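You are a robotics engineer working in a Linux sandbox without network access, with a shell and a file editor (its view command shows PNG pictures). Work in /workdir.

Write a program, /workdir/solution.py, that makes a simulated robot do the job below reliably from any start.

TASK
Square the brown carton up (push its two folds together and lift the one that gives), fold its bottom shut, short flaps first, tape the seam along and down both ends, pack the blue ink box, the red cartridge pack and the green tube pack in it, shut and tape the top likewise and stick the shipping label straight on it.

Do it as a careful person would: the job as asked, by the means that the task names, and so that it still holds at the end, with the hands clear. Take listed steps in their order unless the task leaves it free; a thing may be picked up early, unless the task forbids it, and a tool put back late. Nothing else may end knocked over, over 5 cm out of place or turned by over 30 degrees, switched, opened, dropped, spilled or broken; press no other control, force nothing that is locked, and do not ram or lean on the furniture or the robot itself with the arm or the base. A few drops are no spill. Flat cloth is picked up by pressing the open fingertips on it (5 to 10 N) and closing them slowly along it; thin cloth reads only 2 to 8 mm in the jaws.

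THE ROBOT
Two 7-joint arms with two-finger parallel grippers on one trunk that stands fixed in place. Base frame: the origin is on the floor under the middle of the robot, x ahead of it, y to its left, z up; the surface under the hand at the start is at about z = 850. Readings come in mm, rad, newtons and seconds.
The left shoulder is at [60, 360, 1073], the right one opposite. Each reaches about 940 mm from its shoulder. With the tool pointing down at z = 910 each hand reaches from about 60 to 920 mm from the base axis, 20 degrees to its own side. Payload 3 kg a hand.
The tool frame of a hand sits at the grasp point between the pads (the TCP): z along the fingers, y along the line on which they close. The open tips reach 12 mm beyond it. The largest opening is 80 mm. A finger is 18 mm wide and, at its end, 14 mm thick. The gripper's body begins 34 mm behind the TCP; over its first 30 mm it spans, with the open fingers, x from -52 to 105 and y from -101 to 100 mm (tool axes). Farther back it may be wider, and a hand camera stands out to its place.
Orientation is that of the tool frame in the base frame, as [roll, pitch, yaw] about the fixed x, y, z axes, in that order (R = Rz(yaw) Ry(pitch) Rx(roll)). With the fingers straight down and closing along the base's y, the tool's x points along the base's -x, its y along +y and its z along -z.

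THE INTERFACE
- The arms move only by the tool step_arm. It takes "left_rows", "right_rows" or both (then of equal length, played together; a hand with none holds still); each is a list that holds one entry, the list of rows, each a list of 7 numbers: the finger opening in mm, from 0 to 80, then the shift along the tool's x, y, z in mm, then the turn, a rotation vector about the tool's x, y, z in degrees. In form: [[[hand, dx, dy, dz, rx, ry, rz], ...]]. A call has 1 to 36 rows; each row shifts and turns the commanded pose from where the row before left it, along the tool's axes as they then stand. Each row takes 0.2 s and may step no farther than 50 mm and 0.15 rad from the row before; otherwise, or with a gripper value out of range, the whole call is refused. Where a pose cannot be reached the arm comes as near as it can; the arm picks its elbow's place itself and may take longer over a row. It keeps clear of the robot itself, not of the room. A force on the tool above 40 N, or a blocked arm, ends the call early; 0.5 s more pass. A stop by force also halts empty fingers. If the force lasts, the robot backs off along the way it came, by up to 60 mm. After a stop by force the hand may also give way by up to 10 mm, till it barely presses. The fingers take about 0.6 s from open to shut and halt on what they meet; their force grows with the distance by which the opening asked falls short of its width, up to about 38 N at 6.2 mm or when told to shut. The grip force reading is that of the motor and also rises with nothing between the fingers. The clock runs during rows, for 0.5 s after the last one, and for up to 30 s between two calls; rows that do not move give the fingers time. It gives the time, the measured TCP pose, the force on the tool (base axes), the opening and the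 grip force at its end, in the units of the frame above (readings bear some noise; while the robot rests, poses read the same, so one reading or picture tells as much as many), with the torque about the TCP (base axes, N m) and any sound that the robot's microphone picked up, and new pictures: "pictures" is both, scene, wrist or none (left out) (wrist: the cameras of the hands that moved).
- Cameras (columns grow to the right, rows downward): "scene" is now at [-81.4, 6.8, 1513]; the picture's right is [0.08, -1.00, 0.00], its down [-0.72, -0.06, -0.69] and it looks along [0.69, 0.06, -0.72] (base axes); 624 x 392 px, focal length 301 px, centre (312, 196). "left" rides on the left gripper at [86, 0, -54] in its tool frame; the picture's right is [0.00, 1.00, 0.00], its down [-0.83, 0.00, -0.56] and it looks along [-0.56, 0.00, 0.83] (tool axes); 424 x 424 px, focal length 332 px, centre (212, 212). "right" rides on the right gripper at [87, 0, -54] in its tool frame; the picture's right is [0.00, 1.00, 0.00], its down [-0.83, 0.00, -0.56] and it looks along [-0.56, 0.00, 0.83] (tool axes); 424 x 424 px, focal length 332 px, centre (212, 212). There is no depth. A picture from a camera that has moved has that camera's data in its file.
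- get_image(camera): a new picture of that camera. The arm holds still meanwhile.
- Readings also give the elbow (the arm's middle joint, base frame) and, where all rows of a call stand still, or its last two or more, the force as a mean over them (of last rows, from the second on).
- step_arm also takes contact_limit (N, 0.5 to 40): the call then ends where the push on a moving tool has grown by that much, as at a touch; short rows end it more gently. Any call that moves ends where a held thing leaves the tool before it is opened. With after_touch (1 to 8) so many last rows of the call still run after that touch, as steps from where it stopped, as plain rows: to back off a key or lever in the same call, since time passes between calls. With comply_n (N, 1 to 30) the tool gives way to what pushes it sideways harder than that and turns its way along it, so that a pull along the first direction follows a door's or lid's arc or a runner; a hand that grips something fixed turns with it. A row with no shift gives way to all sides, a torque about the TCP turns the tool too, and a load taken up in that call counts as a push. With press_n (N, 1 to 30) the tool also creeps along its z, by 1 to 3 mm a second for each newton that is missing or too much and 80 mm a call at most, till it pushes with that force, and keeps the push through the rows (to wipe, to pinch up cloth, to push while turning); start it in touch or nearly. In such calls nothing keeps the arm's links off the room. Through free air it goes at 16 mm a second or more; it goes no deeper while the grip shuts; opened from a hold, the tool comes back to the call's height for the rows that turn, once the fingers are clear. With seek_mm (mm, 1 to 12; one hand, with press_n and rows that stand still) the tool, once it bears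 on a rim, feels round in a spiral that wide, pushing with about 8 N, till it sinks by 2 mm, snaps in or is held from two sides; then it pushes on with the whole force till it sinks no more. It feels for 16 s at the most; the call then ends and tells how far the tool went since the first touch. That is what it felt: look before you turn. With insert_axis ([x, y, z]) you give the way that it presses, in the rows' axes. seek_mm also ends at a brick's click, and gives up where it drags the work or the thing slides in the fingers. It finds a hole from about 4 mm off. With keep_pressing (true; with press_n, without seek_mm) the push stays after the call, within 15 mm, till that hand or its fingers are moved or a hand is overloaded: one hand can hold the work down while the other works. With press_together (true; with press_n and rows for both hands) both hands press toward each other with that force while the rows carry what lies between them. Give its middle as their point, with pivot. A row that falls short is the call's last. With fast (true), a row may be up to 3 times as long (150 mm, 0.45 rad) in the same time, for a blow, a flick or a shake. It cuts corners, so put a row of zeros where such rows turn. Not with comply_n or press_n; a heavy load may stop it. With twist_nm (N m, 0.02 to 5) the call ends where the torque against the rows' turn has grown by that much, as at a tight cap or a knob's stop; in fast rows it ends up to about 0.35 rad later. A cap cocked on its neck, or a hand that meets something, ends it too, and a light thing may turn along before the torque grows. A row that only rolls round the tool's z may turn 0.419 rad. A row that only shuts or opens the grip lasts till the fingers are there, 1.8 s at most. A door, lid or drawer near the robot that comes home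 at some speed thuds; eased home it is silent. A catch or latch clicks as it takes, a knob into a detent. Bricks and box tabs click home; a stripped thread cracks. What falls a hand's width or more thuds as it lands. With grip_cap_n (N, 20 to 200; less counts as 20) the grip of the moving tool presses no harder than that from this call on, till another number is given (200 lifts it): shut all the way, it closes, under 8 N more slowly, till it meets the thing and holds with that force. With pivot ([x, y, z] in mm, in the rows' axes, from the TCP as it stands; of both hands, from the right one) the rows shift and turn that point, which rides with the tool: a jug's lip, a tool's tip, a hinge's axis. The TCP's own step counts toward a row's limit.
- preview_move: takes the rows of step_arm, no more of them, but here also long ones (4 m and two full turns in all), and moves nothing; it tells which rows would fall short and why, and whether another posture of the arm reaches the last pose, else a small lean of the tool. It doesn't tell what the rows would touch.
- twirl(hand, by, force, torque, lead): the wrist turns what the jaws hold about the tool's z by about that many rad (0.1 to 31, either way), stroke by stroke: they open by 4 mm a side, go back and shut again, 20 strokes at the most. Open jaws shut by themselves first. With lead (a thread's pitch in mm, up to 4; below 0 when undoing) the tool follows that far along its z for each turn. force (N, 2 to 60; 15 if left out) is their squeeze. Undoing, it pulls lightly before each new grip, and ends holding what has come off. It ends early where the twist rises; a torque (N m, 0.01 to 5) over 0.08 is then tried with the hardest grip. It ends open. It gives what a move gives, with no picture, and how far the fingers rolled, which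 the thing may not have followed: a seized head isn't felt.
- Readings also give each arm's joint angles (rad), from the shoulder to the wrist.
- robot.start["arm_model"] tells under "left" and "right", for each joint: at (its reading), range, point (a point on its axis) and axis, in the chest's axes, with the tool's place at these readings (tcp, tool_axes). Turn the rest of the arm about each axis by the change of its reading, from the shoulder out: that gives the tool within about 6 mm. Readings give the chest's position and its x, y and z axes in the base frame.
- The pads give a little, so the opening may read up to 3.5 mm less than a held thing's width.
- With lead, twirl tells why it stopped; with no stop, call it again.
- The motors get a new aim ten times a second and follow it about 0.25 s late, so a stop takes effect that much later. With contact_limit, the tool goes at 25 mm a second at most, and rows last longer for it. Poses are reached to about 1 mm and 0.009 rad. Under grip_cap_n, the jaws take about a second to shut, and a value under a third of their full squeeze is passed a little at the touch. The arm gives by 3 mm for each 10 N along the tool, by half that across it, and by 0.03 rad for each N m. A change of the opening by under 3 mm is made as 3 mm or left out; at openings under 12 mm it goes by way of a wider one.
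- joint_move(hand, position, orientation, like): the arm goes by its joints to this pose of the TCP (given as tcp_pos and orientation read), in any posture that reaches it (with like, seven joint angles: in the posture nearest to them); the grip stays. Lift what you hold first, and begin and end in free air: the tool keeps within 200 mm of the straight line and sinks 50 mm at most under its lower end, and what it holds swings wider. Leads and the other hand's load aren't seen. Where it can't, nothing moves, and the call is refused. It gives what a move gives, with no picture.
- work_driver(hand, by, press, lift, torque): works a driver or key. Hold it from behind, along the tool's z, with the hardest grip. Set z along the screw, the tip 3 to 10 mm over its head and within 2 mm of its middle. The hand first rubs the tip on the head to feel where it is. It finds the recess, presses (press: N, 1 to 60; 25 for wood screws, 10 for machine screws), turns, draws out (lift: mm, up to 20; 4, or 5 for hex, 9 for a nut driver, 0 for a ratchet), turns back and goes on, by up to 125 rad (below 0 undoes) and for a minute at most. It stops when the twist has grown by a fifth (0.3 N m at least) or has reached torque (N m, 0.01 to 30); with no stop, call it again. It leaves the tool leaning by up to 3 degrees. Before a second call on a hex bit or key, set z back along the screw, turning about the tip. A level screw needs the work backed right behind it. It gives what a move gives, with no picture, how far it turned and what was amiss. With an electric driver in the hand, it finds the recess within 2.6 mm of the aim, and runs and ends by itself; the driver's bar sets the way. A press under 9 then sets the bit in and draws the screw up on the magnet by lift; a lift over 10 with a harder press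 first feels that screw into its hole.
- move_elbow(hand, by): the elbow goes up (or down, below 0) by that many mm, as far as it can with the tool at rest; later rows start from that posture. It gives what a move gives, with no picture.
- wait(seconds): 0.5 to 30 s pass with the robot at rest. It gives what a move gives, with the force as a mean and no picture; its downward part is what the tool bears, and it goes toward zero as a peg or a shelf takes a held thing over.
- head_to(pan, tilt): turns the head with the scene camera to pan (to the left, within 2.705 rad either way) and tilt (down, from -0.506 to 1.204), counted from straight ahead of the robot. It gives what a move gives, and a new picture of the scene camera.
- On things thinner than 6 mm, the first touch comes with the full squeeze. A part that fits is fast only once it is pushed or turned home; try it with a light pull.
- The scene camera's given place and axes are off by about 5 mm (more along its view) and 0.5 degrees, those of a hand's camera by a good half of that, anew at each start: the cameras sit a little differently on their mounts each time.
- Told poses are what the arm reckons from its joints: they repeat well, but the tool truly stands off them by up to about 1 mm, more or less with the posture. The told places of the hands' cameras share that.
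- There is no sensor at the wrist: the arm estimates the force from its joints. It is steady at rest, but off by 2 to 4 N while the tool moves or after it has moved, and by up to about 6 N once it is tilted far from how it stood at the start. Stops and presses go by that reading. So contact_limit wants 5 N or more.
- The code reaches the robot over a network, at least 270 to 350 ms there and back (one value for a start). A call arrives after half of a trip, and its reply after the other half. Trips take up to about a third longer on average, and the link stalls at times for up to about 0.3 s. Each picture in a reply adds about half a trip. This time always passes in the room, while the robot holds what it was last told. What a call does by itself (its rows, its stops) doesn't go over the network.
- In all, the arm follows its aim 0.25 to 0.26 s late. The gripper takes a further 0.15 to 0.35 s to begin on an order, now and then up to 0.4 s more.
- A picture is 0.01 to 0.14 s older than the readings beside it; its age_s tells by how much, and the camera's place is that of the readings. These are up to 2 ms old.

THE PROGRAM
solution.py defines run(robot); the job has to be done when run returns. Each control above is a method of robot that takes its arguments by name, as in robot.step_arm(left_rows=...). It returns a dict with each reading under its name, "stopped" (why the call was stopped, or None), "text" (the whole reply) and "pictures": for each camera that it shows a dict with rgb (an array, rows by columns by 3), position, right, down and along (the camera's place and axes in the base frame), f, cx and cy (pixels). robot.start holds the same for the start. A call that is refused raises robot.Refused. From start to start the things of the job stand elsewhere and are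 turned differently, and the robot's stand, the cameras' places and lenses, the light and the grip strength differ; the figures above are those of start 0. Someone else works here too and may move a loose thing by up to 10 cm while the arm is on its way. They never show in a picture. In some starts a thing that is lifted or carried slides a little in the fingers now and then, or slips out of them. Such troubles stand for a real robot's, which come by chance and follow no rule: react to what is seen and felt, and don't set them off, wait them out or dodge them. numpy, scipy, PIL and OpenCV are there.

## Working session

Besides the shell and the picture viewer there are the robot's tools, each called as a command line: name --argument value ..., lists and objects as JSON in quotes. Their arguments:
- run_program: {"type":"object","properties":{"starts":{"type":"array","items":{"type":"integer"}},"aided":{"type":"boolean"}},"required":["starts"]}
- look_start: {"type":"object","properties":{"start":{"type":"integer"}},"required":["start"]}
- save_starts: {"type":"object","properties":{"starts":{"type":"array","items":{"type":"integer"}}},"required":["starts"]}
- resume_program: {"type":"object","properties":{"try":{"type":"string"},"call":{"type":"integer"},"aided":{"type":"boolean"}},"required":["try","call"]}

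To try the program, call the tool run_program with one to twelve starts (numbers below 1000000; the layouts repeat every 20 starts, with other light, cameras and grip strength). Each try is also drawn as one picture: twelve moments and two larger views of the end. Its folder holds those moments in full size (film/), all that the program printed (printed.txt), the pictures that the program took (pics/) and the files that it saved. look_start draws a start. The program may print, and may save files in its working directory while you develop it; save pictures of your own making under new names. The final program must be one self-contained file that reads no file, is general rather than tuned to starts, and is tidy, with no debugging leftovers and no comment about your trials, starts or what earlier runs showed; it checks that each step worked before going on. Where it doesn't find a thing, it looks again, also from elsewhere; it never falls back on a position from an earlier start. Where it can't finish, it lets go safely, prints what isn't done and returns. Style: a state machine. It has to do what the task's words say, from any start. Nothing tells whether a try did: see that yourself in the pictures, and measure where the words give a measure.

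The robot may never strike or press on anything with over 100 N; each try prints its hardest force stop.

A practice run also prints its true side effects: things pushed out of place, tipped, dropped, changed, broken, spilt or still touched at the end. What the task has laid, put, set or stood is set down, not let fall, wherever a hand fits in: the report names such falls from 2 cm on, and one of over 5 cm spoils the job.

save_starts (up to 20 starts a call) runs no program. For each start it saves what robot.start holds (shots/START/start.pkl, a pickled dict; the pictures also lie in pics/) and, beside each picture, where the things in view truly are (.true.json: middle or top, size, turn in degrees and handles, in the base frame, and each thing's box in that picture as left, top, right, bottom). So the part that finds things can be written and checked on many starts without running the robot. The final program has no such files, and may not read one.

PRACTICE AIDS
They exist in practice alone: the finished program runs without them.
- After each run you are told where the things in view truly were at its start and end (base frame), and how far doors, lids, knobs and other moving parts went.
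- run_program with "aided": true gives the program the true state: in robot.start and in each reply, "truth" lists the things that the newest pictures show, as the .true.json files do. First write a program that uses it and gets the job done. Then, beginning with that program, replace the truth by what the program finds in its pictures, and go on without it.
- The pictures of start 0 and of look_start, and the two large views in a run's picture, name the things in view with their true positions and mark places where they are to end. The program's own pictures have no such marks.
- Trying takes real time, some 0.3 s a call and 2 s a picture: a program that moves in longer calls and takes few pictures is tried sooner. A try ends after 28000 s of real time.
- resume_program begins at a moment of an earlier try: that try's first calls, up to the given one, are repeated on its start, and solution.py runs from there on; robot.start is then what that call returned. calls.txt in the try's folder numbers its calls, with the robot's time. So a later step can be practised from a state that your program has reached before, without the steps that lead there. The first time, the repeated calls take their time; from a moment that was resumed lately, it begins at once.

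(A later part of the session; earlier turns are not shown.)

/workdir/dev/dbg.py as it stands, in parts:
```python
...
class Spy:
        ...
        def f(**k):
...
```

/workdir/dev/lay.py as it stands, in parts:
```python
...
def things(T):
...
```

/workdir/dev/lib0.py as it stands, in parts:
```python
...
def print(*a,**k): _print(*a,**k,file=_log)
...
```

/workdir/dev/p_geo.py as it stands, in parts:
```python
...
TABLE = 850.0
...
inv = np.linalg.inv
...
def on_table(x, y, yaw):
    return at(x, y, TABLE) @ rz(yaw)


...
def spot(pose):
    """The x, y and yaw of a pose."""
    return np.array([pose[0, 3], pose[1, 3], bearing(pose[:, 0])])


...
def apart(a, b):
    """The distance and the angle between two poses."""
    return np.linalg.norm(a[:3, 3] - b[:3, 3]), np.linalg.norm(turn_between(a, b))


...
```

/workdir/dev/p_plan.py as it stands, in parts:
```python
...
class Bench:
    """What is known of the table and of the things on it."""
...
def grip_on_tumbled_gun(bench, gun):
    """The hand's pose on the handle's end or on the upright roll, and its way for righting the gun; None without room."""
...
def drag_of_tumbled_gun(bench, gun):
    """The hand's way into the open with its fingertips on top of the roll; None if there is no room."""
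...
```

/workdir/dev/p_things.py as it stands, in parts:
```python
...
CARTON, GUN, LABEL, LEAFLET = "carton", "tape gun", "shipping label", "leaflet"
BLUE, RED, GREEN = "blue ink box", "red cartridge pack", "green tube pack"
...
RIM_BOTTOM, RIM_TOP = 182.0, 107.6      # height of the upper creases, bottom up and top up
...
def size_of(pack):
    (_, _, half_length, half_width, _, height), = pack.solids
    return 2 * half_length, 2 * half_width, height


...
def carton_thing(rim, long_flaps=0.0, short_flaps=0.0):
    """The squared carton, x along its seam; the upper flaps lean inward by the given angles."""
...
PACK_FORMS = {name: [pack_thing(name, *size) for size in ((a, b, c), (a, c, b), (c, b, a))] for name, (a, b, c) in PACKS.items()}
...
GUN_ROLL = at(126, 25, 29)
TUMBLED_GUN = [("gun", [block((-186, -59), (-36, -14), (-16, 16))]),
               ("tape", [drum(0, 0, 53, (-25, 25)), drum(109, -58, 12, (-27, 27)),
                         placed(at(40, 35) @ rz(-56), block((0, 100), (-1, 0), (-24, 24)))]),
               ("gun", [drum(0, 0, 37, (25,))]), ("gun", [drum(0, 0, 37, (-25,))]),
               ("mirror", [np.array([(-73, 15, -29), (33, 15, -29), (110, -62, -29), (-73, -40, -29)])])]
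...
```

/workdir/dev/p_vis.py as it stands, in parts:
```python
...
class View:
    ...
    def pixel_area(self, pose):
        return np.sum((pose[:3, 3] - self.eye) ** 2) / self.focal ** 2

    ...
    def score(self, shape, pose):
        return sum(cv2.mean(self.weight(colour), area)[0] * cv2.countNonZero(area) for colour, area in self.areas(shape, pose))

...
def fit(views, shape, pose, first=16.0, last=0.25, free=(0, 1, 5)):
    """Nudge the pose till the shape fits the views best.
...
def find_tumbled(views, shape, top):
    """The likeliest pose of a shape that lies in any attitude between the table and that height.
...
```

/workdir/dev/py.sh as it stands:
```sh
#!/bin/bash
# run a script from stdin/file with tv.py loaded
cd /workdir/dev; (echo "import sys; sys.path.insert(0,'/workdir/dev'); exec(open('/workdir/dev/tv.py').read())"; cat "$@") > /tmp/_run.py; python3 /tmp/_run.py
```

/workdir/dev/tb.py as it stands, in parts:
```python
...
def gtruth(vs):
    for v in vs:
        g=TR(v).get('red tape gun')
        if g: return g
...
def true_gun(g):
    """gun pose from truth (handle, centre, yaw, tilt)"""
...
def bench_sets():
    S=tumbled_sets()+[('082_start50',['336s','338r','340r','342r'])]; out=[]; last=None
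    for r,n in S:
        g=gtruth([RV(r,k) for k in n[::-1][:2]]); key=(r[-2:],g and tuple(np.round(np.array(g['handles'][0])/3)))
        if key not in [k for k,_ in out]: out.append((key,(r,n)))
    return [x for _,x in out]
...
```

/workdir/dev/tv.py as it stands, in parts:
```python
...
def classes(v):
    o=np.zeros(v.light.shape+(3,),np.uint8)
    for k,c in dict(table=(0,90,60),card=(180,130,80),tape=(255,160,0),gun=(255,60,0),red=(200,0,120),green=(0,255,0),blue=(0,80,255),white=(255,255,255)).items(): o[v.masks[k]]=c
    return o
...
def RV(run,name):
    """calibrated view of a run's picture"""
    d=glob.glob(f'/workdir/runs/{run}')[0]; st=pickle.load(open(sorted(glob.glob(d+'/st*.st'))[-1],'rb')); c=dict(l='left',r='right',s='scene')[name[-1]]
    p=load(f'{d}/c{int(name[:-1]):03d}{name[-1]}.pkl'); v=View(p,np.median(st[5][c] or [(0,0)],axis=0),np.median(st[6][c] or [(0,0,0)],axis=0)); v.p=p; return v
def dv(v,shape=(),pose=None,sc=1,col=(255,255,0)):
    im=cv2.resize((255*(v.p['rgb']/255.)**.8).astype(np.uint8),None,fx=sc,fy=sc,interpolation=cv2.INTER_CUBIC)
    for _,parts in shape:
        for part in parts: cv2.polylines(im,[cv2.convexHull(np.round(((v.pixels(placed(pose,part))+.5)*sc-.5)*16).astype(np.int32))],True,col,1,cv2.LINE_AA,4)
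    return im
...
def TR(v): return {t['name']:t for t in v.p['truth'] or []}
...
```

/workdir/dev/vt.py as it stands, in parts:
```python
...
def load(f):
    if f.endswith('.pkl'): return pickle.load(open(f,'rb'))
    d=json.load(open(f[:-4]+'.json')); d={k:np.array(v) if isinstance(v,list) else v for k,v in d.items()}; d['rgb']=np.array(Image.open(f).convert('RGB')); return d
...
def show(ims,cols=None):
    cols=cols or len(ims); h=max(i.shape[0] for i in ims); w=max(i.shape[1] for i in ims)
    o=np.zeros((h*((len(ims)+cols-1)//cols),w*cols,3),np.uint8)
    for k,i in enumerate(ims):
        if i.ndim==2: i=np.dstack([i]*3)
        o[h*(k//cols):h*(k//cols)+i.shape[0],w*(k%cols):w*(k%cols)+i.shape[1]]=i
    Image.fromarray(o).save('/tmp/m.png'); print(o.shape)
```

run_program --starts '[40,44,58,59]' --aided true

```text
start 40: the program ran to its end; ended at 655 s after 200 calls; force stops 0; side effects: none; picture: runs/090_start40/film.png
truly, at the start (base frame, mm): brown carton middle [608.0, 75.0, 852.0], turned -49.0 degrees; blue ink box middle [320.0, 234.0, 872.0], turned 150.0 degrees; brown carton inside top [573.0, 44.0, 928.0], turned -49.0 degrees; red cartridge pack middle [424.0, 131.0, 867.0], turned 59.0 degrees; green tube pack middle [477.0, 273.0, 863.0], turned -42.0 degrees; shipping label middle [925.0, -390.0, 925.0], turned -16.0 degrees; brown carton back bottom flap middle [639.0, -98.0, 861.0], turned to 0.0 degrees (shut 90.0, open 0.0); brown carton back wall middle [708.0, -37.0, 861.0], turned to 178.0 degrees (shut 90.0, open 0.0); brown carton front bottom flap middle [540.0, 15.0, 852.0], turned to 0.0 degrees (shut 90.0, open 0.0); brown carton left bottom flap middle [520.0, 44.0, 858.0], turned to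 0.0 degrees (shut 90.0, open 0.0); brown carton left top flap middle [651.0, 159.0, 858.0], turned to 0.0 degrees (shut 90.0, open 0.0); red tape gun middle [837.0, -170.0, 879.0], turned 54.0 degrees; brown carton left wall middle [585.0, 102.0, 858.0], turned to 2.0 degrees (shut 90.0, open 0.0); brown carton back top flap middle [776.0, 23.0, 861.0], turned to 0.0 degrees (shut 90.0, open 0.0); brown carton front top flap middle [677.0, 136.0, 852.0], turned to 0.0 degrees (shut 90.0, open 0.0)
truly, at the end (base frame, mm): brown carton middle [482.0, 105.0, 979.0], turned -165.0 degrees; blue ink box middle [320.0, 234.0, 872.0], turned 150.0 degrees; brown carton inside top [502.0, 31.0, 1026.0], turned -165.0 degrees; red cartridge pack middle [406.0, 147.0, 867.0], turned 73.0 degrees; green tube pack middle [474.0, 289.0, 863.0], turned -37.0 degrees; shipping label middle [925.0, -390.0, 925.0], turned -16.0 degrees; brown carton front bottom flap middle [492.0, 69.0, 1032.0], turned to 89.7 degrees (shut 90.0, open 0.0); brown carton left bottom flap middle [572.0, 50.0, 1028.0], turned to 89.7 degrees (shut 90.0, open 0.0)
truly, parts that move: brown carton back bottom flap turns from 90 (shut) to 0 (open) degrees: 0 at the start, 0 to 90.3 on the way, 89.7 at the end; brown carton back wall turns from 90 (shut) to 0 (open) degrees: 178 at the start, 53.2 to 178 on the way, 90.7 at the end; brown carton front bottom flap turns from 90 (shut) to 0 (open) degrees: 0 at the start, 0 to 90 on the way, 89.7 at the end; brown carton left bottom flap turns from 90 (shut) to 0 (open) degrees: 0 at the start, 0 to 90 on the way, 89.7 at the end; brown carton left top flap turns from 90 (shut) to 0 (open) degrees: 0 at the start, 0 to 2.9 on the way, 2.9 at the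 end; brown carton left wall turns from 90 (shut) to 0 (open) degrees: 2 at the start, 2 to 126.8 on the way, 89.3 at the end; brown carton back top flap turns from 90 (shut) to 0 (open) degrees: 0 at the start, -0.3 to 1.7 on the way, 0.7 at the end; brown carton front top flap turns from 90 (shut) to 0 (open) degrees: 0 at the start, -0.4 to 0.6 on the way, 0.6 at the end
Could not yet square the carton up: stopped in row 10 (left hand): the force on the tool changed by as much as was asked; the commanded pose now lies on the row's line, as far along as the tool got.
Could not yet shut and tape its bottom: stopped in row 15 (right hand): the held thing left the tool; the commanded pose is now the measured one.
Could not yet shut and tape its bottom: the tape gun did not lie ready.
Could not yet shut and tape its bottom: the tape gun did not lie ready.
Could not yet shut and tape its bottom: the tape gun did not lie ready.
Could not yet shut and tape its bottom: the seam is not taped.
Not done: shut and tape its bottom, pack the blue ink box, pack the red cartridge pack, pack the green tube pack, shut and tape its top, stick the label on, put the tape gun back.

start 44: the program ran to its end; ended at 1244 s after 528 calls; force stops 0; side effects: none; picture: runs/090_start44/film.png
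truly, at the start (base frame, mm): brown carton middle [562.0, 28.0, 852.0], turned -38.0 degrees; blue ink box middle [341.0, 117.0, 872.0], turned -22.0 degrees; brown carton inside top [533.0, -9.0, 928.0], turned -38.0 degrees; red cartridge pack middle [451.0, 256.0, 867.0], turned -59.0 degrees; green tube pack middle [631.0, 236.0, 863.0], turned 105.0 degrees; shipping label middle [956.0, -352.0, 925.0], turned -58.0 degrees; brown carton back bottom flap middle [623.0, -137.0, 861.0], turned to 0.0 degrees (shut 90.0, open 0.0); brown carton front bottom flap middle [505.0, -44.0, 852.0], turned to 0.0 degrees (shut 90.0, open 0.0); brown carton left bottom flap middle [480.0, -19.0, 858.0], turned to 0.0 degrees (shut 90.0, open 0.0); brown carton back wall middle [680.0, -65.0, 861.0], turned to 178.0 degrees (shut 90.0, open 0.0); brown carton left top flap middle [589.0, 118.0, 858.0], turned to 0.0 degrees (shut 90.0, open 0.0); brown carton left wall middle [534.0, 50.0, 858.0], turned to 2.0 degrees (shut 90.0, open 0.0); brown carton front top flap middle [619.0, 100.0, 852.0], turned to 0.0 degrees (shut 90.0, open 0.0); brown carton back top flap middle [736.0, 7.0, 861.0], turned to 0.0 degrees (shut 90.0, open 0.0); carton leaflet middle [940.0, 198.0, 983.0], turned -45.0 degrees
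truly, at the end (base frame, mm): brown carton middle [611.0, 48.0, 905.0], turned -7.0 degrees; shipping label middle [596.0, -52.0, 960.0], turned -96.0 degrees
truly, parts that move: brown carton back bottom flap turns from 90 (shut) to 0 (open) degrees: 0 at the start, 0 to 90.3 on the way, 90 at the end; brown carton front bottom flap turns from 90 (shut) to 0 (open) degrees: 0 at the start, 0 to 90.1 on the way, 90 at the end; brown carton left bottom flap turns from 90 (shut) to 0 (open) degrees: 0 at the start, 0 to 90 on the way, 89.7 at the end; brown carton back wall turns from 90 (shut) to 0 (open) degrees: 178 at the start, 53.2 to 178 on the way, 92.1 at the end; brown carton left top flap turns from 90 (shut) to 0 (open) degrees: 0 at the start, -2.7 to 103.1 on the way, 89.8 at the end; brown carton left wall turns from 90 (shut) to 0 (open) degrees: 2 at the start, 2 to 126.8 on the way, 87.9 at the end; brown carton front top flap turns from 90 (shut) to 0 (open) degrees: 0 at the start, -70.8 to 90.3 on the way, 90.1 at the end; brown carton back top flap turns from 90 (shut) to 0 (open) degrees: 0 at the start, -72.2 to 90.3 on the way, 89.9 at the end
Could not yet pack the blue ink box: a pose is out of reach.
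Could not yet pack the red cartridge pack: dropped.
Could not yet pack the red cartridge pack: dropped.
Could not yet pack the red cartridge pack: it lies too near to the carton.
Could not yet pack the green tube pack: dropped.
The job is done.

start 58: the program ran to its end; ended at 613 s after 275 calls; force stops 0; side effects: blue ink box was let fall 3 cm into its place; picture: runs/090_start58/film.png
truly, at the start (base frame, mm): brown carton middle [467.0, 3.0, 852.0], turned -107.0 degrees; blue ink box middle [388.0, 279.0, 872.0], turned -93.0 degrees; brown carton inside top [422.0, 17.0, 928.0], turned -107.0 degrees; red cartridge pack middle [558.0, 190.0, 867.0], turned 5.0 degrees; green tube pack middle [664.0, 303.0, 863.0], turned 66.0 degrees; shipping label middle [571.0, -568.0, 925.0], turned -100.0 degrees; brown carton back top flap middle [511.0, -167.0, 861.0], turned to 0.0 degrees (shut 90.0, open 0.0); brown carton back wall middle [423.0, -140.0, 861.0], turned to 178.0 degrees (shut 90.0, open 0.0); brown carton front top flap middle [555.0, -24.0, 852.0], turned to 0.0 degrees (shut 90.0, open 0.0); brown carton left top flap middle [561.0, 11.0, 858.0], turned to 0.0 degrees (shut 90.0, open 0.0); brown carton left wall middle [477.0, 36.0, 858.0], turned to 2.0 degrees (shut 90.0, open 0.0); brown carton back bottom flap middle [336.0, -114.0, 861.0], turned to 0.0 degrees (shut 90.0, open 0.0); red tape gun middle [593.0, -380.0, 879.0], turned -13.0 degrees; brown carton front bottom flap middle [380.0, 30.0, 852.0], turned to 0.0 degrees (shut 90.0, open 0.0); brown carton left bottom flap middle [394.0, 62.0, 858.0], turned to 0.0 degrees (shut 90.0, open 0.0); carton leaflet middle [845.0, -17.0, 983.0], turned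 -95.0 degrees
truly, at the end (base frame, mm): brown carton middle [525.0, 26.0, 905.0], turned -10.0 degrees; blue ink box middle [387.0, 275.0, 914.0], turned 177.0 degrees; red cartridge pack middle [558.0, 190.0, 867.0], turned 5.0 degrees; green tube pack middle [664.0, 303.0, 863.0], turned 66.0 degrees; shipping label middle [571.0, -568.0, 925.0], turned -100.0 degrees; brown carton back top flap middle [492.0, -146.0, 990.0], turned to -34.3 degrees (shut 90.0, open 0.0); red tape gun middle [594.0, -381.0, 879.0], turned -13.0 degrees; label feeder middle [597.0, -573.0, 887.0], turned -100.0 degrees; brown carton back wall middle [496.0, -125.0, 905.0], turned to 89.7 degrees (shut 90.0, open 0.0); brown carton front top flap middle [529.0, 48.0, 990.0], turned to -34.2 degrees (shut 90.0, open 0.0)
truly, parts that move: brown carton back top flap turns from 90 (shut) to 0 (open) degrees: 0 at the start, -70.9 to 1.1 on the way, -34.3 at the end; brown carton back wall turns from 90 (shut) to 0 (open) degrees: 178 at the start, 53.3 to 178 on the way, 89.7 at the end; brown carton front top flap turns from 90 (shut) to 0 (open) degrees: 0 at the start, -70.8 to 1.1 on the way, -34.2 at the end; brown carton left top flap turns from 90 (shut) to 0 (open) degrees: 0 at the start, 0 to 0 on the way, 0 at the end; brown carton left wall turns from 90 (shut) to 0 (open) degrees: 2 at the start, 2 to 126.7 on the way, 90.3 at the end; brown carton back bottom flap turns from 90 (shut) to 0 (open) degrees: 0 at the start, 0 to 90.2 on the way, 89.8 at the end; brown carton front bottom flap turns from 90 (shut) to 0 (open) degrees: 0 at the start, 0 to 90.1 on the way, 90 at the end; brown carton left bottom flap turns from 90 (shut) to 0 (open) degrees: 0 at the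 start, 0 to 89.9 on the way, 89.7 at the end
Could not yet pack the blue ink box: dropped.
Could not yet pack the blue ink box: the blue ink box does not show clearly.
Could not yet pack the blue ink box: the blue ink box does not show clearly.
Could not yet pack the blue ink box: the blue ink box does not show clearly.
Could not yet pack the blue ink box: the blue ink box does not show clearly.
Could not yet pack the blue ink box: the blue ink box does not show clearly.
Not done: pack the blue ink box, pack the red cartridge pack, pack the green tube pack, shut and tape its top, stick the label on.

start 59: the program ran to its end; ended at 1596 s after 645 calls; force stops 1, the hardest at 40 N; side effects: none; picture: runs/090_start59/film.png
truly, at the start (base frame, mm): brown carton middle [474.0, 17.0, 852.0], turned -86.0 degrees; blue ink box middle [442.0, 360.0, 872.0], turned -8.0 degrees; brown carton inside top [427.0, 13.0, 928.0], turned -86.0 degrees; red cartridge pack middle [514.0, 188.0, 867.0], turned -4.0 degrees; green tube pack middle [658.0, 213.0, 863.0], turned 89.0 degrees; shipping label middle [602.0, -528.0, 925.0], turned -90.0 degrees; red tape gun middle [598.0, -328.0, 879.0], turned 21.0 degrees; brown carton back top flap middle [576.0, -125.0, 861.0], turned to 0.0 degrees (shut 90.0, open 0.0); brown carton back wall middle [485.0, -133.0, 861.0], turned to 178.0 degrees (shut 90.0, open 0.0); brown carton left top flap middle [558.0, 59.0, 858.0], turned to 0.0 degrees (shut 90.0, open 0.0); brown carton left wall middle [471.0, 52.0, 858.0], turned to 2.0 degrees (shut 90.0, open 0.0); carton leaflet middle [874.0, 94.0, 983.0], turned -94.0 degrees; brown carton front top flap middle [565.0, 24.0, 852.0], turned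 to 0.0 degrees (shut 90.0, open 0.0); brown carton back bottom flap middle [394.0, -140.0, 861.0], turned to 0.0 degrees (shut 90.0, open 0.0); brown carton left bottom flap middle [384.0, 45.0, 858.0], turned to 0.0 degrees (shut 90.0, open 0.0); label feeder middle [628.0, -528.0, 887.0], turned -90.0 degrees
truly, at the end (base frame, mm): brown carton middle [553.0, 117.0, 905.0], turned -7.0 degrees; shipping label middle [538.0, 18.0, 960.0], turned -97.0 degrees; label feeder middle [628.0, -528.0, 887.0], turned -90.0 degrees; red tape gun middle [599.0, -328.0, 879.0], turned 21.0 degrees; brown carton front top flap middle [548.0, 79.0, 958.0], turned to 90.1 degrees (shut 90.0, open 0.0)
truly, parts that move: brown carton back top flap turns from 90 (shut) to 0 (open) degrees: 0 at the start, -71.2 to 90.3 on the way, 90 at the end; brown carton back wall turns from 90 (shut) to 0 (open) degrees: 178 at the start, 53.4 to 178 on the way, 89 at the end; brown carton left top flap turns from 90 (shut) to 0 (open) degrees: 0 at the start, -2 to 100.4 on the way, 89.8 at the end; brown carton left wall turns from 90 (shut) to 0 (open) degrees: 2 at the start, 2 to 126.6 on the way, 91 at the end; brown carton front top flap turns from 90 (shut) to 0 (open) degrees: 0 at the start, -71.4 to 90.3 on the way, 90.1 at the end; brown carton back bottom flap turns from 90 (shut) to 0 (open) degrees: 0 at the start, 0 to 90.3 on the way, 89.9 at the end; brown carton left bottom flap turns from 90 (shut) to 0 (open) degrees: 0 at the start, 0 to 90 on the way, 89.7 at the end; brown carton front bottom flap turns from 90 (shut) to 0 (open) degrees: 0 at the start, 0 to 90.3 on the way, 90 at the end
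Could not yet pack the blue ink box: a pose is out of reach.
Could not yet pack the blue ink box: the blue ink box does not show clearly.
Could not yet pack the blue ink box: the blue ink box does not show clearly.
Could not yet pack the blue ink box: it stood on its end.
Could not yet pack the red cartridge pack: dropped.
Could not yet pack the red cartridge pack: it lies too near to the carton.
Could not yet pack the red cartridge pack: dropped.
Could not yet pack the red cartridge pack: it lies too near to the carton.
Could not yet pack the green tube pack: dropped.
Could not yet pack the green tube pack: dropped.
Could not yet pack the green tube pack: dropped.
The job is done.
```

```bash
cd /workdir; for s in 44 58 59; do echo "== $s"; grep -E "NOTE (form|dropp)|TROUBLE|AGAIN|stopped" runs/090_start$s/log.txt | sed 's/green tube pack/G/; s/red cartridge pack/R/; s/blue ink box/B/; s/  */ /g; s/NOTE //' | cut -c1-120; done; echo == 40;  grep -E "^[A-Z]|NOTE (tumbled|grip|touch)|place_" runs/090_start40/log.txt | cut -c1-150
```

```text
== 44
 form B (128.0, 44.0, 44) [341.0, 117.0, 872.0]
dropped B end
TROUBLE stow_pack a pose is out of reach
AGAIN a pose is out of reach
 form B (128.0, 44.0, 44) [260.0, 150.0, 872.0]
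 form R (95.0, 55.0, 34) [451.0, 256.0, 867.0]
dropped R side
TROUBLE stow_pack dropped
AGAIN dropped
 form R (95.0, 55.0, 34) [385.0, 200.0, 867.0]
dropped R side
TROUBLE stow_pack dropped
AGAIN dropped
 form R (95.0, 55.0, 34) [403.0, 157.0, 867.0]
AGAIN it lies too near to the carton
 form R (95.0, 55.0, 34) [403.0, 157.0, 867.0]
 form G (105.0, 52.0, 26) [631.0, 236.0, 863.0]
dropped G side
TROUBLE stow_pack dropped
AGAIN dropped
 form G (105.0, 26.0, 52) [666.0, 212.0, 875.0]
 #356 T stopped in row 36 (left hand): the force on the tool changed by as much as was asked; the commanded pose now lie
== 58
 form B (128.0, 44.0, 44) [388.0, 279.0, 872.0]
dropped B end
TROUBLE stow_pack dropped
AGAIN dropped
TROUBLE take_pack the B does not show clearly
AGAIN the B does not show clearly
TROUBLE take_pack the B does not show clearly
AGAIN the B does not show clearly
TROUBLE take_pack the B does not show clearly
AGAIN the B does not show clearly
TROUBLE take_pack the B does not show clearly
AGAIN the B does not show clearly
TROUBLE take_pack the B does not show clearly
AGAIN the B does not show clearly
== 59
 form B (128.0, 44.0, 44) [442.0, 360.0, 872.0]
dropped B end
TROUBLE stow_pack a pose is out of reach
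AGAIN a pose is out of reach
TROUBLE take_pack the B does not show clearly
AGAIN the B does not show clearly
TROUBLE take_pack the B does not show clearly
AGAIN the B does not show clearly
 form B (44.0, 44.0, 128) [450.0, 362.0, 914.0]
AGAIN it stood on its end
 form B (128.0, 44.0, 44) [456.0, 364.0, 872.0]
 form R (95.0, 55.0, 34) [514.0, 188.0, 867.0]
dropped R side
TROUBLE stow_pack dropped
AGAIN dropped
 form R (95.0, 55.0, 34) [511.0, 145.0, 867.0]
AGAIN it lies too near to the carton
 form R (95.0, 55.0, 34) [511.0, 145.0, 867.0]
dropped R side
TROUBLE stow_pack dropped
AGAIN dropped
 form R (95.0, 55.0, 34) [437.0, 43.0, 867.0]
AGAIN it lies too near to the carton
 form R (95.0, 55.0, 34) [437.0, 43.0, 867.0]
 form G (105.0, 52.0, 26) [658.0, 213.0, 863.0]
dropped G side
TROUBLE stow_pack dropped
AGAIN dropped
 form G (105.0, 52.0, 26) [698.0, 241.0, 863.0]
dropped G side
TROUBLE stow_pack dropped
AGAIN dropped
 form G (105.0, 52.0, 26) [638.0, 216.0, 863.0]
dropped G side
TROUBLE stow_pack dropped
AGAIN dropped
 form G (105.0, 26.0, 52) [686.0, 267.0, 876.0]
 #499 T stopped in row 36 (left hand): the force on the tool changed by as much as was asked; the commanded pose now lie
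 #617 T stopped in row 1 (right hand): the force on the tool passed its limit at 40 N (the readings are from after the s
== 40
LOOK_AROUND #0 t0
MAKE_ROOM #5 t6
   place_for_squaring [629.1  87.9  16.8] 12.3s
   place_for_squaring [630.3  86.1  17.7] 8.6s
SQUARE_UP #18 t52
   place_for_standing [520. -30.  15.] 5.6s
TROUBLE square_up stopped in row 10 (left hand): the force on the tool changed by as much as was asked; the commanded pose now lies on the row's line,
AGAIN stopped in row 10 (left hand): the force on the tool changed by as much as was asked; the commanded pose now lies on the row's line, as far alon
RECOVER #24 t78
MAKE_ROOM #33 t99
   place_for_squaring [599.9  45.7   9.8] 0.6s
   place_for_squaring [601.7  46.3   9.6] 0.1s
SQUARE_UP #46 t134
   place_for_standing [510. -20.  15.] 5.0s
SET_FOR_TAPING #58 t182
   place_for_taping [560.  10.  -8.] 0.5s
FOLD_SHORT_FLAPS #71 t216
FOLD_LONG_FLAPS #75 t231
TAKE_GUN #86 t266
   place_for_gun [ 760.8 -253.    54.5] 0.0s
TAPE #107 t309
TROUBLE tape stopped in row 15 (right hand): the held thing left the tool; the commanded pose is now the measured one
AGAIN stopped in row 15 (right hand): the held thing left the tool; the commanded pose is now the measured one
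RECOVER #116 t327
FETCH_GUN #122 t338
   NOTE tumbled 138 [1021.2   63.8  867.6] [-0.4  0.7  0.6] [ 0.6  0.7 -0.4] [[953.0, 36.0, 906.0]]
   NOTE grip 4 [988.7 161.  985.3] [-0.2 -0.4 -0.9] -116 172340 32197
   NOTE touch [ 983.4  148.8 1026.3] [ 0.7  0.4 -0.7] 9 [29647, 10517, 3582, 1395, 0]
AGAIN the tape gun did not lie ready
RECOVER #146 t445
FETCH_GUN #149 t448
   NOTE tumbled 165 [987.   61.8 888.1] [-0.7  0.6  0.3] [ 0.5  0.7 -0.5] [[953.0, 36.0, 906.0]]
   NOTE grip 4 [906.1 167.6 969.5] [ 0.1 -0.6 -0.8] -102 96957 26650
   NOTE touch [ 910.3  148.  1014.8] [ 0.7  0.4 -0.7] 7 [8402, 1279, 43, 0, 0]
AGAIN the tape gun did not lie ready
RECOVER #166 t533
FETCH_GUN #169 t536
   NOTE tumbled 185 [983.5  65.6 891.3] [-0.8  0.6  0.3] [ 0.4  0.7 -0.6] [[953.0, 36.0, 906.0]]
   NOTE grip 7 [1014.    39.1  881.7] [ 0.6  0.5 -0.6] 65 22142 5159
   NOTE touch [ 901.8  149.9 1013.3] [ 0.7  0.4 -0.7] 6 [7375, 1019, 5, 0, 0]
AGAIN the tape gun did not lie ready
RECOVER #186 t624
INSPECT_SEAM #189 t628
AGAIN the seam is not taped
GIVE_UP #197 t648
END #200 t655
```

```bash
cd /workdir; grep -n "" runs/090_start40/log.txt | sed -n '/TAKE_GUN/,/RECOVER #116/p' | grep -v " q " | cut -d: -f2- | cut -c1-130 | tail -32; ls runs/090_start58/c1[4-6]*l.png runs/090_start40/c1[1-3]*.png | tr '\n' ' '
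```

```text
  #92 m r[ 790.6 -263.2  893.5] F[-0.1  0.3 -0.2] g50.0 e1237
  #93 m r[ 790.8 -263.4  893.7] F[1.  1.3 1.1] g22.0 e1236
  #94 m r[ 754.3 -262.   893.5] F[ 2.4  0.3 -0.2] g22.0 e1269
  #95 m r[ 754.8 -261.9  893.7] F[0.6 0.2 0.5] g50.0 e1269
  #96 m r[ 778.1 -228.9  989.8] F[-0.6  0.9 -0.5] g80.0 e1273
  #97 sight tape gun [ 760.3 -253.6   54.5] err [-0.7  0.4  0.5] fit [79] 0.0 
  #98 m r[ 793.3 -207.8  917.3] F[1.  0.6 0. ] g50.0 e1232
  #99 m r[ 793.5 -207.9  882.3] F[ 0.2 -0.3 -1.5] g50.0 e1218
  #100 m r[ 793.  -207.9  881.8] F[-1.1 -0.9 -0.5] g22.0 e1219
  #101 m r[ 793.5 -207.   981.2] F[-0.5  0.  -5.9] g22.0 e1248
  #102 m r[ 724.5 -262.2  981.4] F[ 0.5  1.2 -5. ] g22.0 e1319
   NOTE gun 35.2 [57.   2.5 -0.2] [ 0.1  0.  -6. ]
  #105 m r[ 763.  -209.7 1256.1] F[-2.   1.4 -4.3] g22.0 e1325
   NOTE gun 35.2 [56.8  3.  -0.6] [-0.   0.   9.6]
   NOTE slid -2 0.84
TAPE #107 t309
  #108 m r[ 765.2  -17.9 1239.7] F[ 0.5  0.2 -3.9] g22.0 e1308
  #109 m r[ 784.5  -20.9 1150.7] F[-0.4  0.2 -5.5] g22.0 e1275
  #110 m r[ 777.2  -19.9 1150. ] F[-0.1  0.6 -4.4] g22.0 e1280
  #111 T heard: rip
  #111 m r[ 766.4  -20.8 1144.6] F[ 6.6  0.1 -3.3] g22.0 e1289
  #112 m r[ 776.3  -20.6 1150. ] F[-0.8 -0.2 -4.5] g22.0 e1281
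  #113 m r[ 776.9  -20.1 1179.6] F[-0.9 -0.8 -4.5] g22.0 e1288
  #114 T heard: rip
  #114 m r[ 766.8  -20.3 1174.5] F[ 5.2  0.6 -4.4] g22.0 e1296
  #115 T heard: rip, snap
  #115 T stopped in row 15 (right hand): the held thing left the tool; the commanded pose is now the measured one
  #115 m r[ 714.8  -13.  1225. ] F[ 0.4  0.9 -0.5] g0.0 e1339
TROUBLE tape stopped in row 15 (right hand): the held thing left the tool; the commanded pose is now the measured one
  S rbf=90 rw=90 fbf=90 bbf=90 bw=90 lbf=90 btf=1 lw=90 
AGAIN stopped in row 15 (right hand): the held thing left the tool; the commanded pose is now the measured one
RECOVER #116 t327
runs/090_start40/c116s.png runs/090_start40/c122s.png runs/090_start40/c124l.png runs/090_start40/c125r.png runs/090_start40/c128s.png runs/090_start40/c130r.png runs/090_start40/c132r.png runs/090_start40/c134r.png runs/090_start40/c136r.png runs/090_start40/c138r.png runs/090_start58/c141l.png runs/090_start58/c143l.png runs/090_start58/c159l.png runs/090_start58/c161l.png runs/090_start58/c163l.png runs/090_start58/c165l.png runs/090_start58/c167l.png runs/090_start58/c169l.png 
```

```bash
cd /workdir && cat > /tmp/a.py <<'E'
ims=[]
F=PACK_FORMS[BLUE]
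for ks in ((163,165),):
    vs=[RV('090_start58',f'{k}l') for k in ks]; g=vs[0].p['where'][BLUE]
    form,rough=max(((f,fit(vs,f.shape,g,last=1)) for f in F),key=lambda o:sum(v.score(o[0].shape,o[1]) for v in vs))
    seen=[fit([v],form.shape,rough,8) for v in vs]; print(size_of(form),spot(g),spot(rough),[spot(p) for p in seen],[v.eye for v in vs])
    ims+=[dv(v,form.shape,p) for v,p in zip(vs,seen)]+[classes(vs[0])]
ims+=[dv(RV('090_start40','122s'))[:,100:524],dv(RV('090_start40','132r')),dv(RV('090_start40','136r'))]
show(ims,3)
E
dev/py.sh /tmp/a.py
```

```text
(44.0, 44.0, 128) [386.5 280.2  87.2] [386.4 272.3  86.6] [array([387. , 273. ,  82.3]), array([388. , 273.9,  95.8])] [array([ 434.4,  424.2, 1053.7]), array([ 350.6,  423.5, 1053.6])]
(848, 1272, 3)
```

View /tmp/m.png

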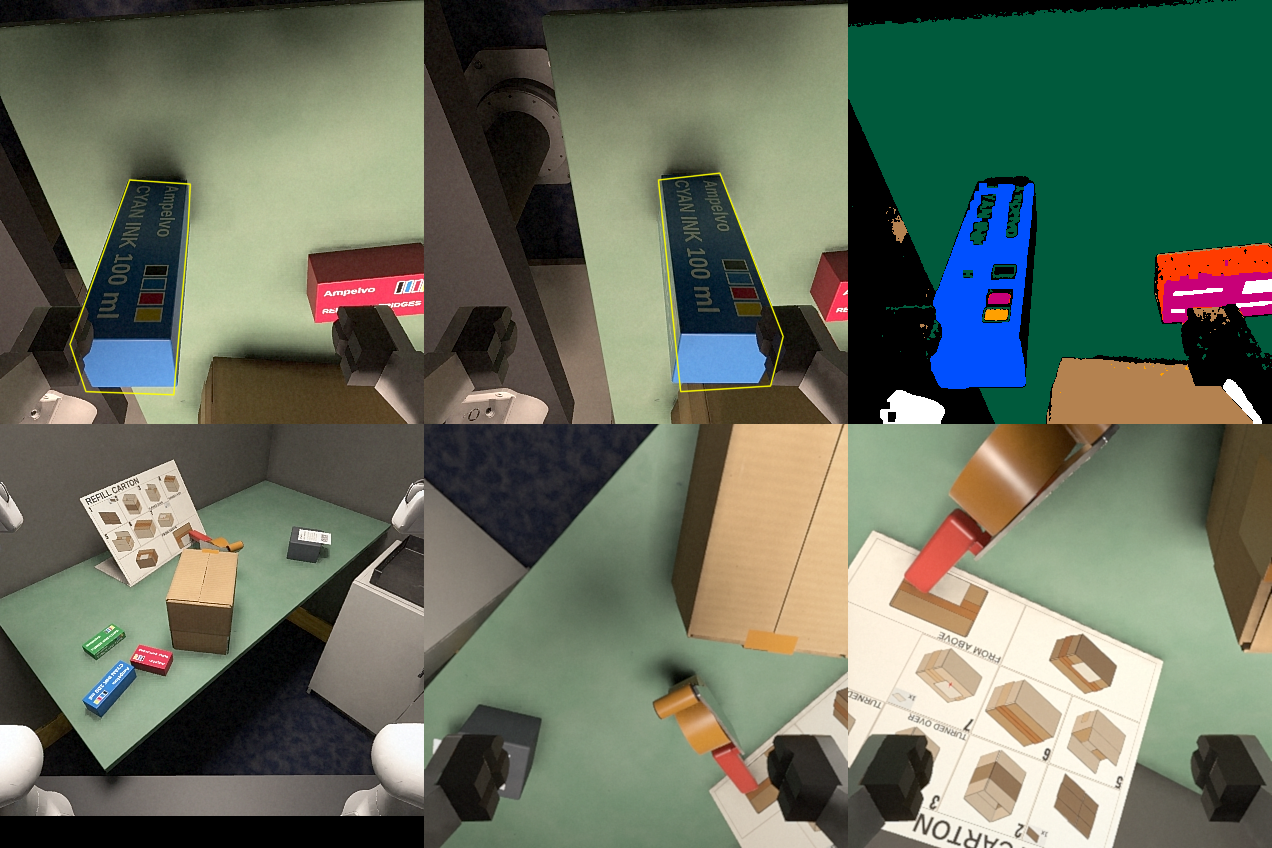

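```bash
cd /workdir && ls dev | tr '\n' ' '; grep -c "NOTE tumbled" runs/0[7-9]*/log.txt | grep -v ":0" | tr '\n' ' '; cat > /tmp/a.py <<'E'
vs=[RV('090_start40',k) for k in ('128s','130r','132r','134r','136r','138r')]
print([TR(v).get('red tape gun') for v in vs if TR(v).get('red tape gun')][0])
print({k:spot(p) for k,p in vs[0].p['where'].items() if k in (CARTON,LEAFLET)})
a=find_tumbled(vs[:4],TUMBLED_GUN,1132); b=find_tumbled(vs,TUMBLED_GUN,1132)
print(a[:3,3],a[:3,0],a[:3,2]); print(b[:3,3],b[:3,0],b[:3,2])
def w(p): return [round(v.pixel_area(p)*v.score(TUMBLED_GUN,p)) for v in vs]
print(w(a),w(b),w(fit(vs,TUMBLED_GUN,a,8,1,range(6))))
ims=[]
for v in vs:
    im=dv(v,TUMBLED_GUN,b); im2=dv(v,TUMBLED_GUN,a,col=(0,0,255)); im=((im.astype(int)+im2)//2).astype(np.uint8); ims.append(im[:,100:524] if im.shape[1]>500 else im)
show(ims,3)
E
time dev/py.sh /tmp/a.py
```

```text
b.sh build.py dbg.py drop.py drops.py ds.sh dx.sh e1.py e10.py e11.py e12.py e13.py e14.py e15.py e16.py e17.py e18.py e18_label.py e19.py e2.py e3.py e4.py e5.py e6.py e7.py e8.py e9.py ed.py ends.py feas.py kin.py lab.py lay.py leaf.py lg.sh lib0.py mk.sh mm.sh mont.py p_arm.py p_geo.py p_job.py p_moves.py p_plan.py p_things.py p_vis.py packchk.py packset.py pdrop.py pdrops.py plans.py py.sh s1.py s2.py s3.py s4.py s5.py sum.sh tb.py tbench.py tgun.py tscene.py ttube.py tv.py vt.py x.sh runs/071_start59/log.txt:6 runs/072_start43/log.txt:2 runs/073_start59/log.txt:2 runs/074_start48/log.txt:3 runs/075_start57/log.txt:4 runs/076_start57/log.txt:6 runs/077_start57/log.txt:4 runs/078_start40/log.txt:5 runs/078_start41/log.txt:1 runs/078_start44/log.txt:5 runs/078_start45/log.txt:1 runs/079_start40/log.txt:1 runs/079_start44/log.txt:5 runs/079_start53/log.txt:2 runs/079_start55/log.txt:5 runs/079_start56/log.txt:1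 runs/082_start44/log.txt:5 runs/082_start46/log.txt:5 runs/082_start50/log.txt:2 runs/082_start53/log.txt:2 runs/082_start55/log.txt:5 runs/083_start46/log.txt:9 runs/084_start46/log.txt:2 runs/085_start44/log.txt:5 runs/085_start50/log.txt:2 runs/085_start53/log.txt:3 runs/085_start55/log.txt:2 runs/085_start58/log.txt:4 runs/087_start58/log.txt:3 runs/090_start40/log.txt:3 {'name': 'red tape gun', 'centre': [871.0, -14.0, 907.0], 'size': [307.0, 125.0, 58.0], 'yaw': -149.0, 'tilt': 90, 'foot_top_z': [816.0, 997.0], 'handles': [[953.0, 36.0, 906.0]]}
{'carton': array([554. ,   9.3,  -7.4]), 'leaflet': array([860. , 137.2,  49. ])}
[989.8 146.2 951.3] [-0.5  0.6  0.6] [ 0.6  0.8 -0.3]
[983.4 148.8 956.1] [-0.4  0.7  0.6] [ 0.6  0.7 -0.4]
[5492, 6557, 5380, 4920, 4245, 4206] [6075, 5795, 5340, 4370, 4458, 5160] [5775, 5574, 5344, 4181, 4503, 4867]
(848, 1272, 3)
real	0m41.987s
user	0m42.200s
sys	0m0.164s
```

View /tmp/m.png

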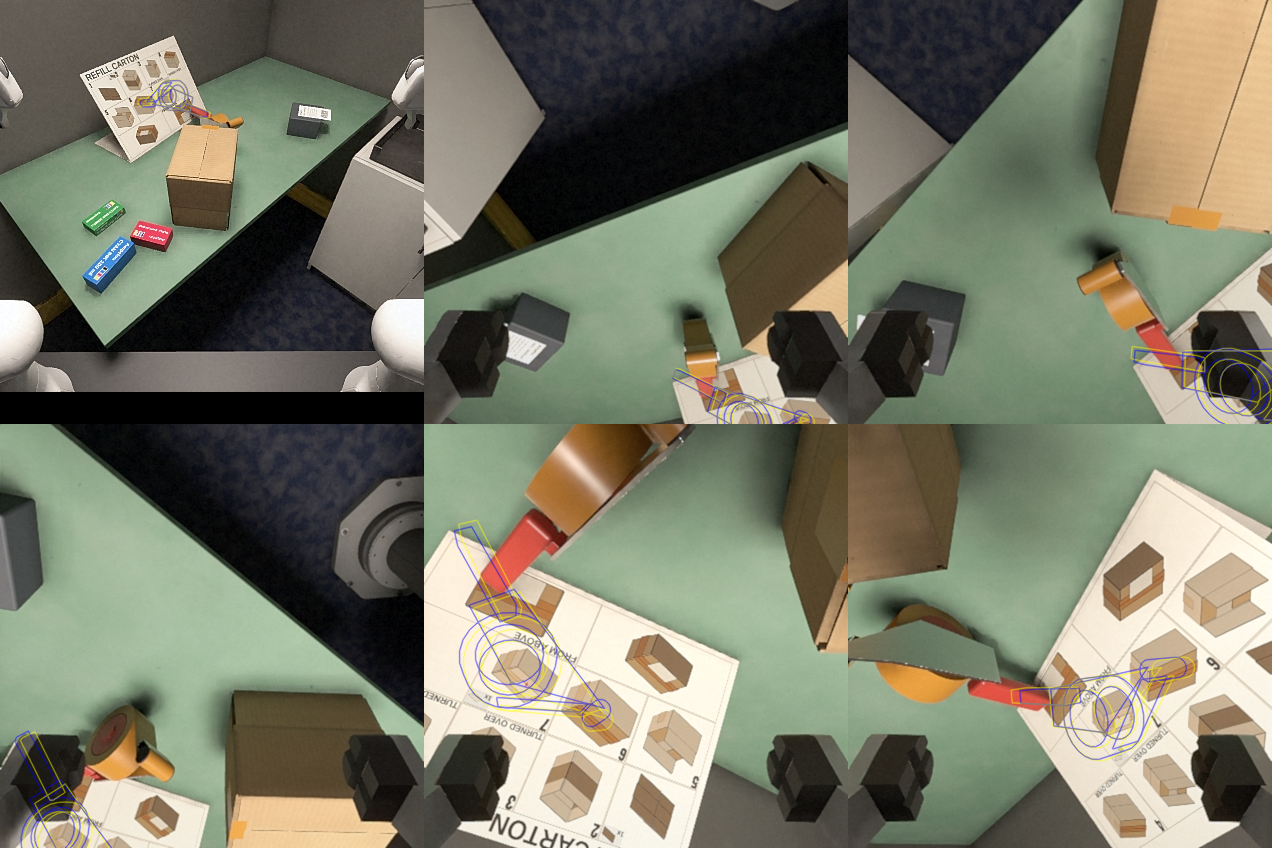

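```bash
cd /workdir; cat dev/tbench.py dev/tb.py | head -70
```

```text
exec(open('/workdir/dev/tb.py').read())
from multiprocessing import Pool
with Pool(2) as p: o=p.map(bench_one,bench_sets())
for i in range(0,len(o),2): print(' | '.join(o[i:i+2]).replace(', ',','))
# benchmark set for find_tumbled
import re
def tumbled_sets():
    out=[]
    for d in sorted(glob.glob('/workdir/runs/0[7-9]*_start*')+glob.glob('/workdir/runs/1*_start*')):
        if not os.path.exists(d+'/log.txt'): continue
        for m in re.finditer(r'NOTE tumbled (\d+)',open(d+'/log.txt').read()):
            n=int(m.group(1)); fs=sorted(f for f in glob.glob(d+'/c*.pkl') if n-9<int(f[-8:-5])<=n)
            names=[os.path.basename(f)[1:5] for f in fs]
            while names and names[0][-1]!='s': names.pop(0)
            if len(names)>=3: out.append((d.split('/')[-1],names))
    return out
def gtruth(vs):
    for v in vs:
        g=TR(v).get('red tape gun')
        if g: return g
def judge(roll,g):
    if roll is None: return 'none' if g is not None and g['centre'][2]>800 else 'ok'
    if g is None or g['centre'][2]<800: return 'FALSE'
    gun=roll@inv(GUN_ROLL); h=np.array(g['handles'][0]); c=np.array(g['centre'])
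    tilt=np.degrees(np.arccos(gun[2,2]))
    return f"{np.linalg.norm(placed(gun,(0,0,29))-h):.0f} c{placed(inv(gun),c).round()} tilt {tilt:.0f}/{g['tilt']:.0f}"
def true_gun(g):
    """gun pose from truth (handle, centre, yaw, tilt)"""
    from scipy.optimize import least_squares
    h=np.array(g['handles'][0]); c=np.array(g['centre']); best=None
    def P(a): return at(*h)@rz(g['yaw'])@ry(a[0])@rx(a[1])@at(z=-29)
    for r in (10,80,-80,170,-170):
        s=least_squares(lambda a:np.r_[placed(P(a),(93.5,17,29))-c,np.degrees(np.arccos(P(a)[2,2].clip(-1,1)))-g['tilt']],[0,r])
        if best is None or s.cost<best.cost: best=s
    return P(best.x)
def bench_sets():
    S=tumbled_sets()+[('082_start50',['336s','338r','340r','342r'])]; out=[]; last=None
    for r,n in S:
        g=gtruth([RV(r,k) for k in n[::-1][:2]]); key=(r[-2:],g and tuple(np.round(np.array(g['handles'][0])/3)))
        if key not in [k for k,_ in out]: out.append((key,(r,n)))
    return [x for _,x in out]
def bench_one(a):
    run,names=a
    vs=[RV(run,n) for n in names]; g=gtruth(vs); t=time.process_time()
    roll=find_tumbled(vs,TUMBLED_GUN,TABLE+vs[0].p['rim']+100)
    s=f"{run[:3]}_{run[-2:]} {names[-1]} "
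    if roll is None: return s+f"none {g and g['handles']}"
    if g: T=true_gun(g)@GUN_ROLL; s+=f"t{g['tilt']:.0f} e{np.round(apart(T,roll)).astype(int)} h{np.linalg.norm(placed(T,(-168,-25,0))-placed(roll,(-168,-25,0))):.0f}"
    else: s+=f"FALSE? {roll[:3,3].astype(int)}"
    return s+f" {[int(10*v.share('gun',TUMBLED_GUN[0][1],roll)) for v in vs]} w{sum(v.pixel_area(roll)*v.score(TUMBLED_GUN,roll) for v in vs)/1000:.0f} {time.process_time()-t:.0f}s"
```

```bash
cd /workdir && cat > /tmp/a.py <<'E'
exec(open('/workdir/dev/tb.py').read())
vs=[RV('090_start40',k) for k in ('128s','130r','132r','134r','136r','138r')]
T=true_gun(gtruth(vs))@GUN_ROLL
def w(p): return [round(v.pixel_area(p)*v.score(TUMBLED_GUN,p)) for v in vs]
print(T[:3,3],w(T),w(fit(vs,TUMBLED_GUN,T,4,1,range(6))))
for f in('p_arm','p_moves','p_plan'): exec(open(f'/workdir/dev/{f}.py').read())
log=print
st=pickle.load(open('/workdir/runs/090_start40/st122.st','rb')); b=Bench(); b.where=vs[-1].p['where']; b.table=st[9]; b.things[CARTON]=carton_thing(RIM_BOTTOM,90,90)
g=T@inv(GUN_ROLL); b.where[GUN]=on_table(*spot(g))
print(grip_on_tumbled_gun(b,g) is not None, drag_of_tumbled_gun(b,g) is not None)
B=bench_sets(); pickle.dump(B,open('/tmp/B.pkl','wb')); print(len(B))
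E
time dev/py.sh /tmp/a.py
```

```text
[842.9 -30.2 905.3] [4332, 4826, 6322, 3356, 8772, -571] [5371, 5071, 6359, 3839, 9411, -954]
   NOTE grip 4 [833.9 -35.5 935.5] [ 0.3  0.2 -0.9] 144 552 2821
   NOTE touch [842.9 -30.2 970.2] [ 0.4  0.6 -0.7] 26 [12, 0, 0, 0, 0]
False True
40
real	0m5.384s
user	0m4.915s
sys	0m0.439s
```

```bash
cd /workdir && cat > dev/tb2.py <<'E'
exec(open('/workdir/dev/tb.py').read())
from multiprocessing import Pool
cv2.setNumThreads(1)
def one(a):
    run,names=a; vs=[RV(run,n) for n in names]; g=gtruth(vs)
    if not g or g['centre'][2]<800: return None
    roll=find_tumbled(vs,TUMBLED_GUN,TABLE+vs[0].p['rim']+100)
    return (run[:3]+'_'+run[-2:]+':'+names[-1],*np.round(apart(true_gun(g)@GUN_ROLL,roll)).astype(int))
B=pickle.load(open('/tmp/B.pkl','rb'))
for d in sorted(glob.glob('/workdir/runs/08[4-7]_start*')+glob.glob('/workdir/runs/09*_start*')):
    if not os.path.exists(d+'/log.txt'): continue
    for m in list(re.finditer(r'NOTE tumbled (\d+)',open(d+'/log.txt').read()))[:2]:
        n=int(m[1]); names=[f'{n-10}s']+[f'{k}r' for k in range(n-8,n+1,2)]
        if all(os.path.exists(f'{d}/c{int(k[:-1]):03d}{k[-1]}.pkl') for k in names): B+=[(os.path.basename(d),names[:4]),(os.path.basename(d),names)][:1+('090' in d)]
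with Pool(2) as p: o=[x for x in p.map(one,B) if x]
print(len(o),'median',np.median([x[1:] for x in o],axis=0),'bad:',[(x[0],int(x[1]),int(x[2])) for x in o if x[1]>15 or x[2]>20])
E
export OMP_NUM_THREADS=1 OPENBLAS_NUM_THREADS=1; time dev/py.sh /workdir/dev/tb2.py
```

```text
52 median [5. 4.] bad: [('075_57:131r', 90, 142), ('076_57:199r', 117, 173), ('079_53:297r', 4, 24), ('082_50:294r', 7, 179), ('085_58:333r', 13, 166), ('085_58:399r', 14, 166), ('087_58:333r', 14, 166), ('087_58:364r', 12, 166), ('090_40:138r', 233, 170), ('090_40:161r', 200, 170), ('090_40:165r', 195, 171)]
real	7m34.044s
user	13m48.274s
sys	0m0.900s
```

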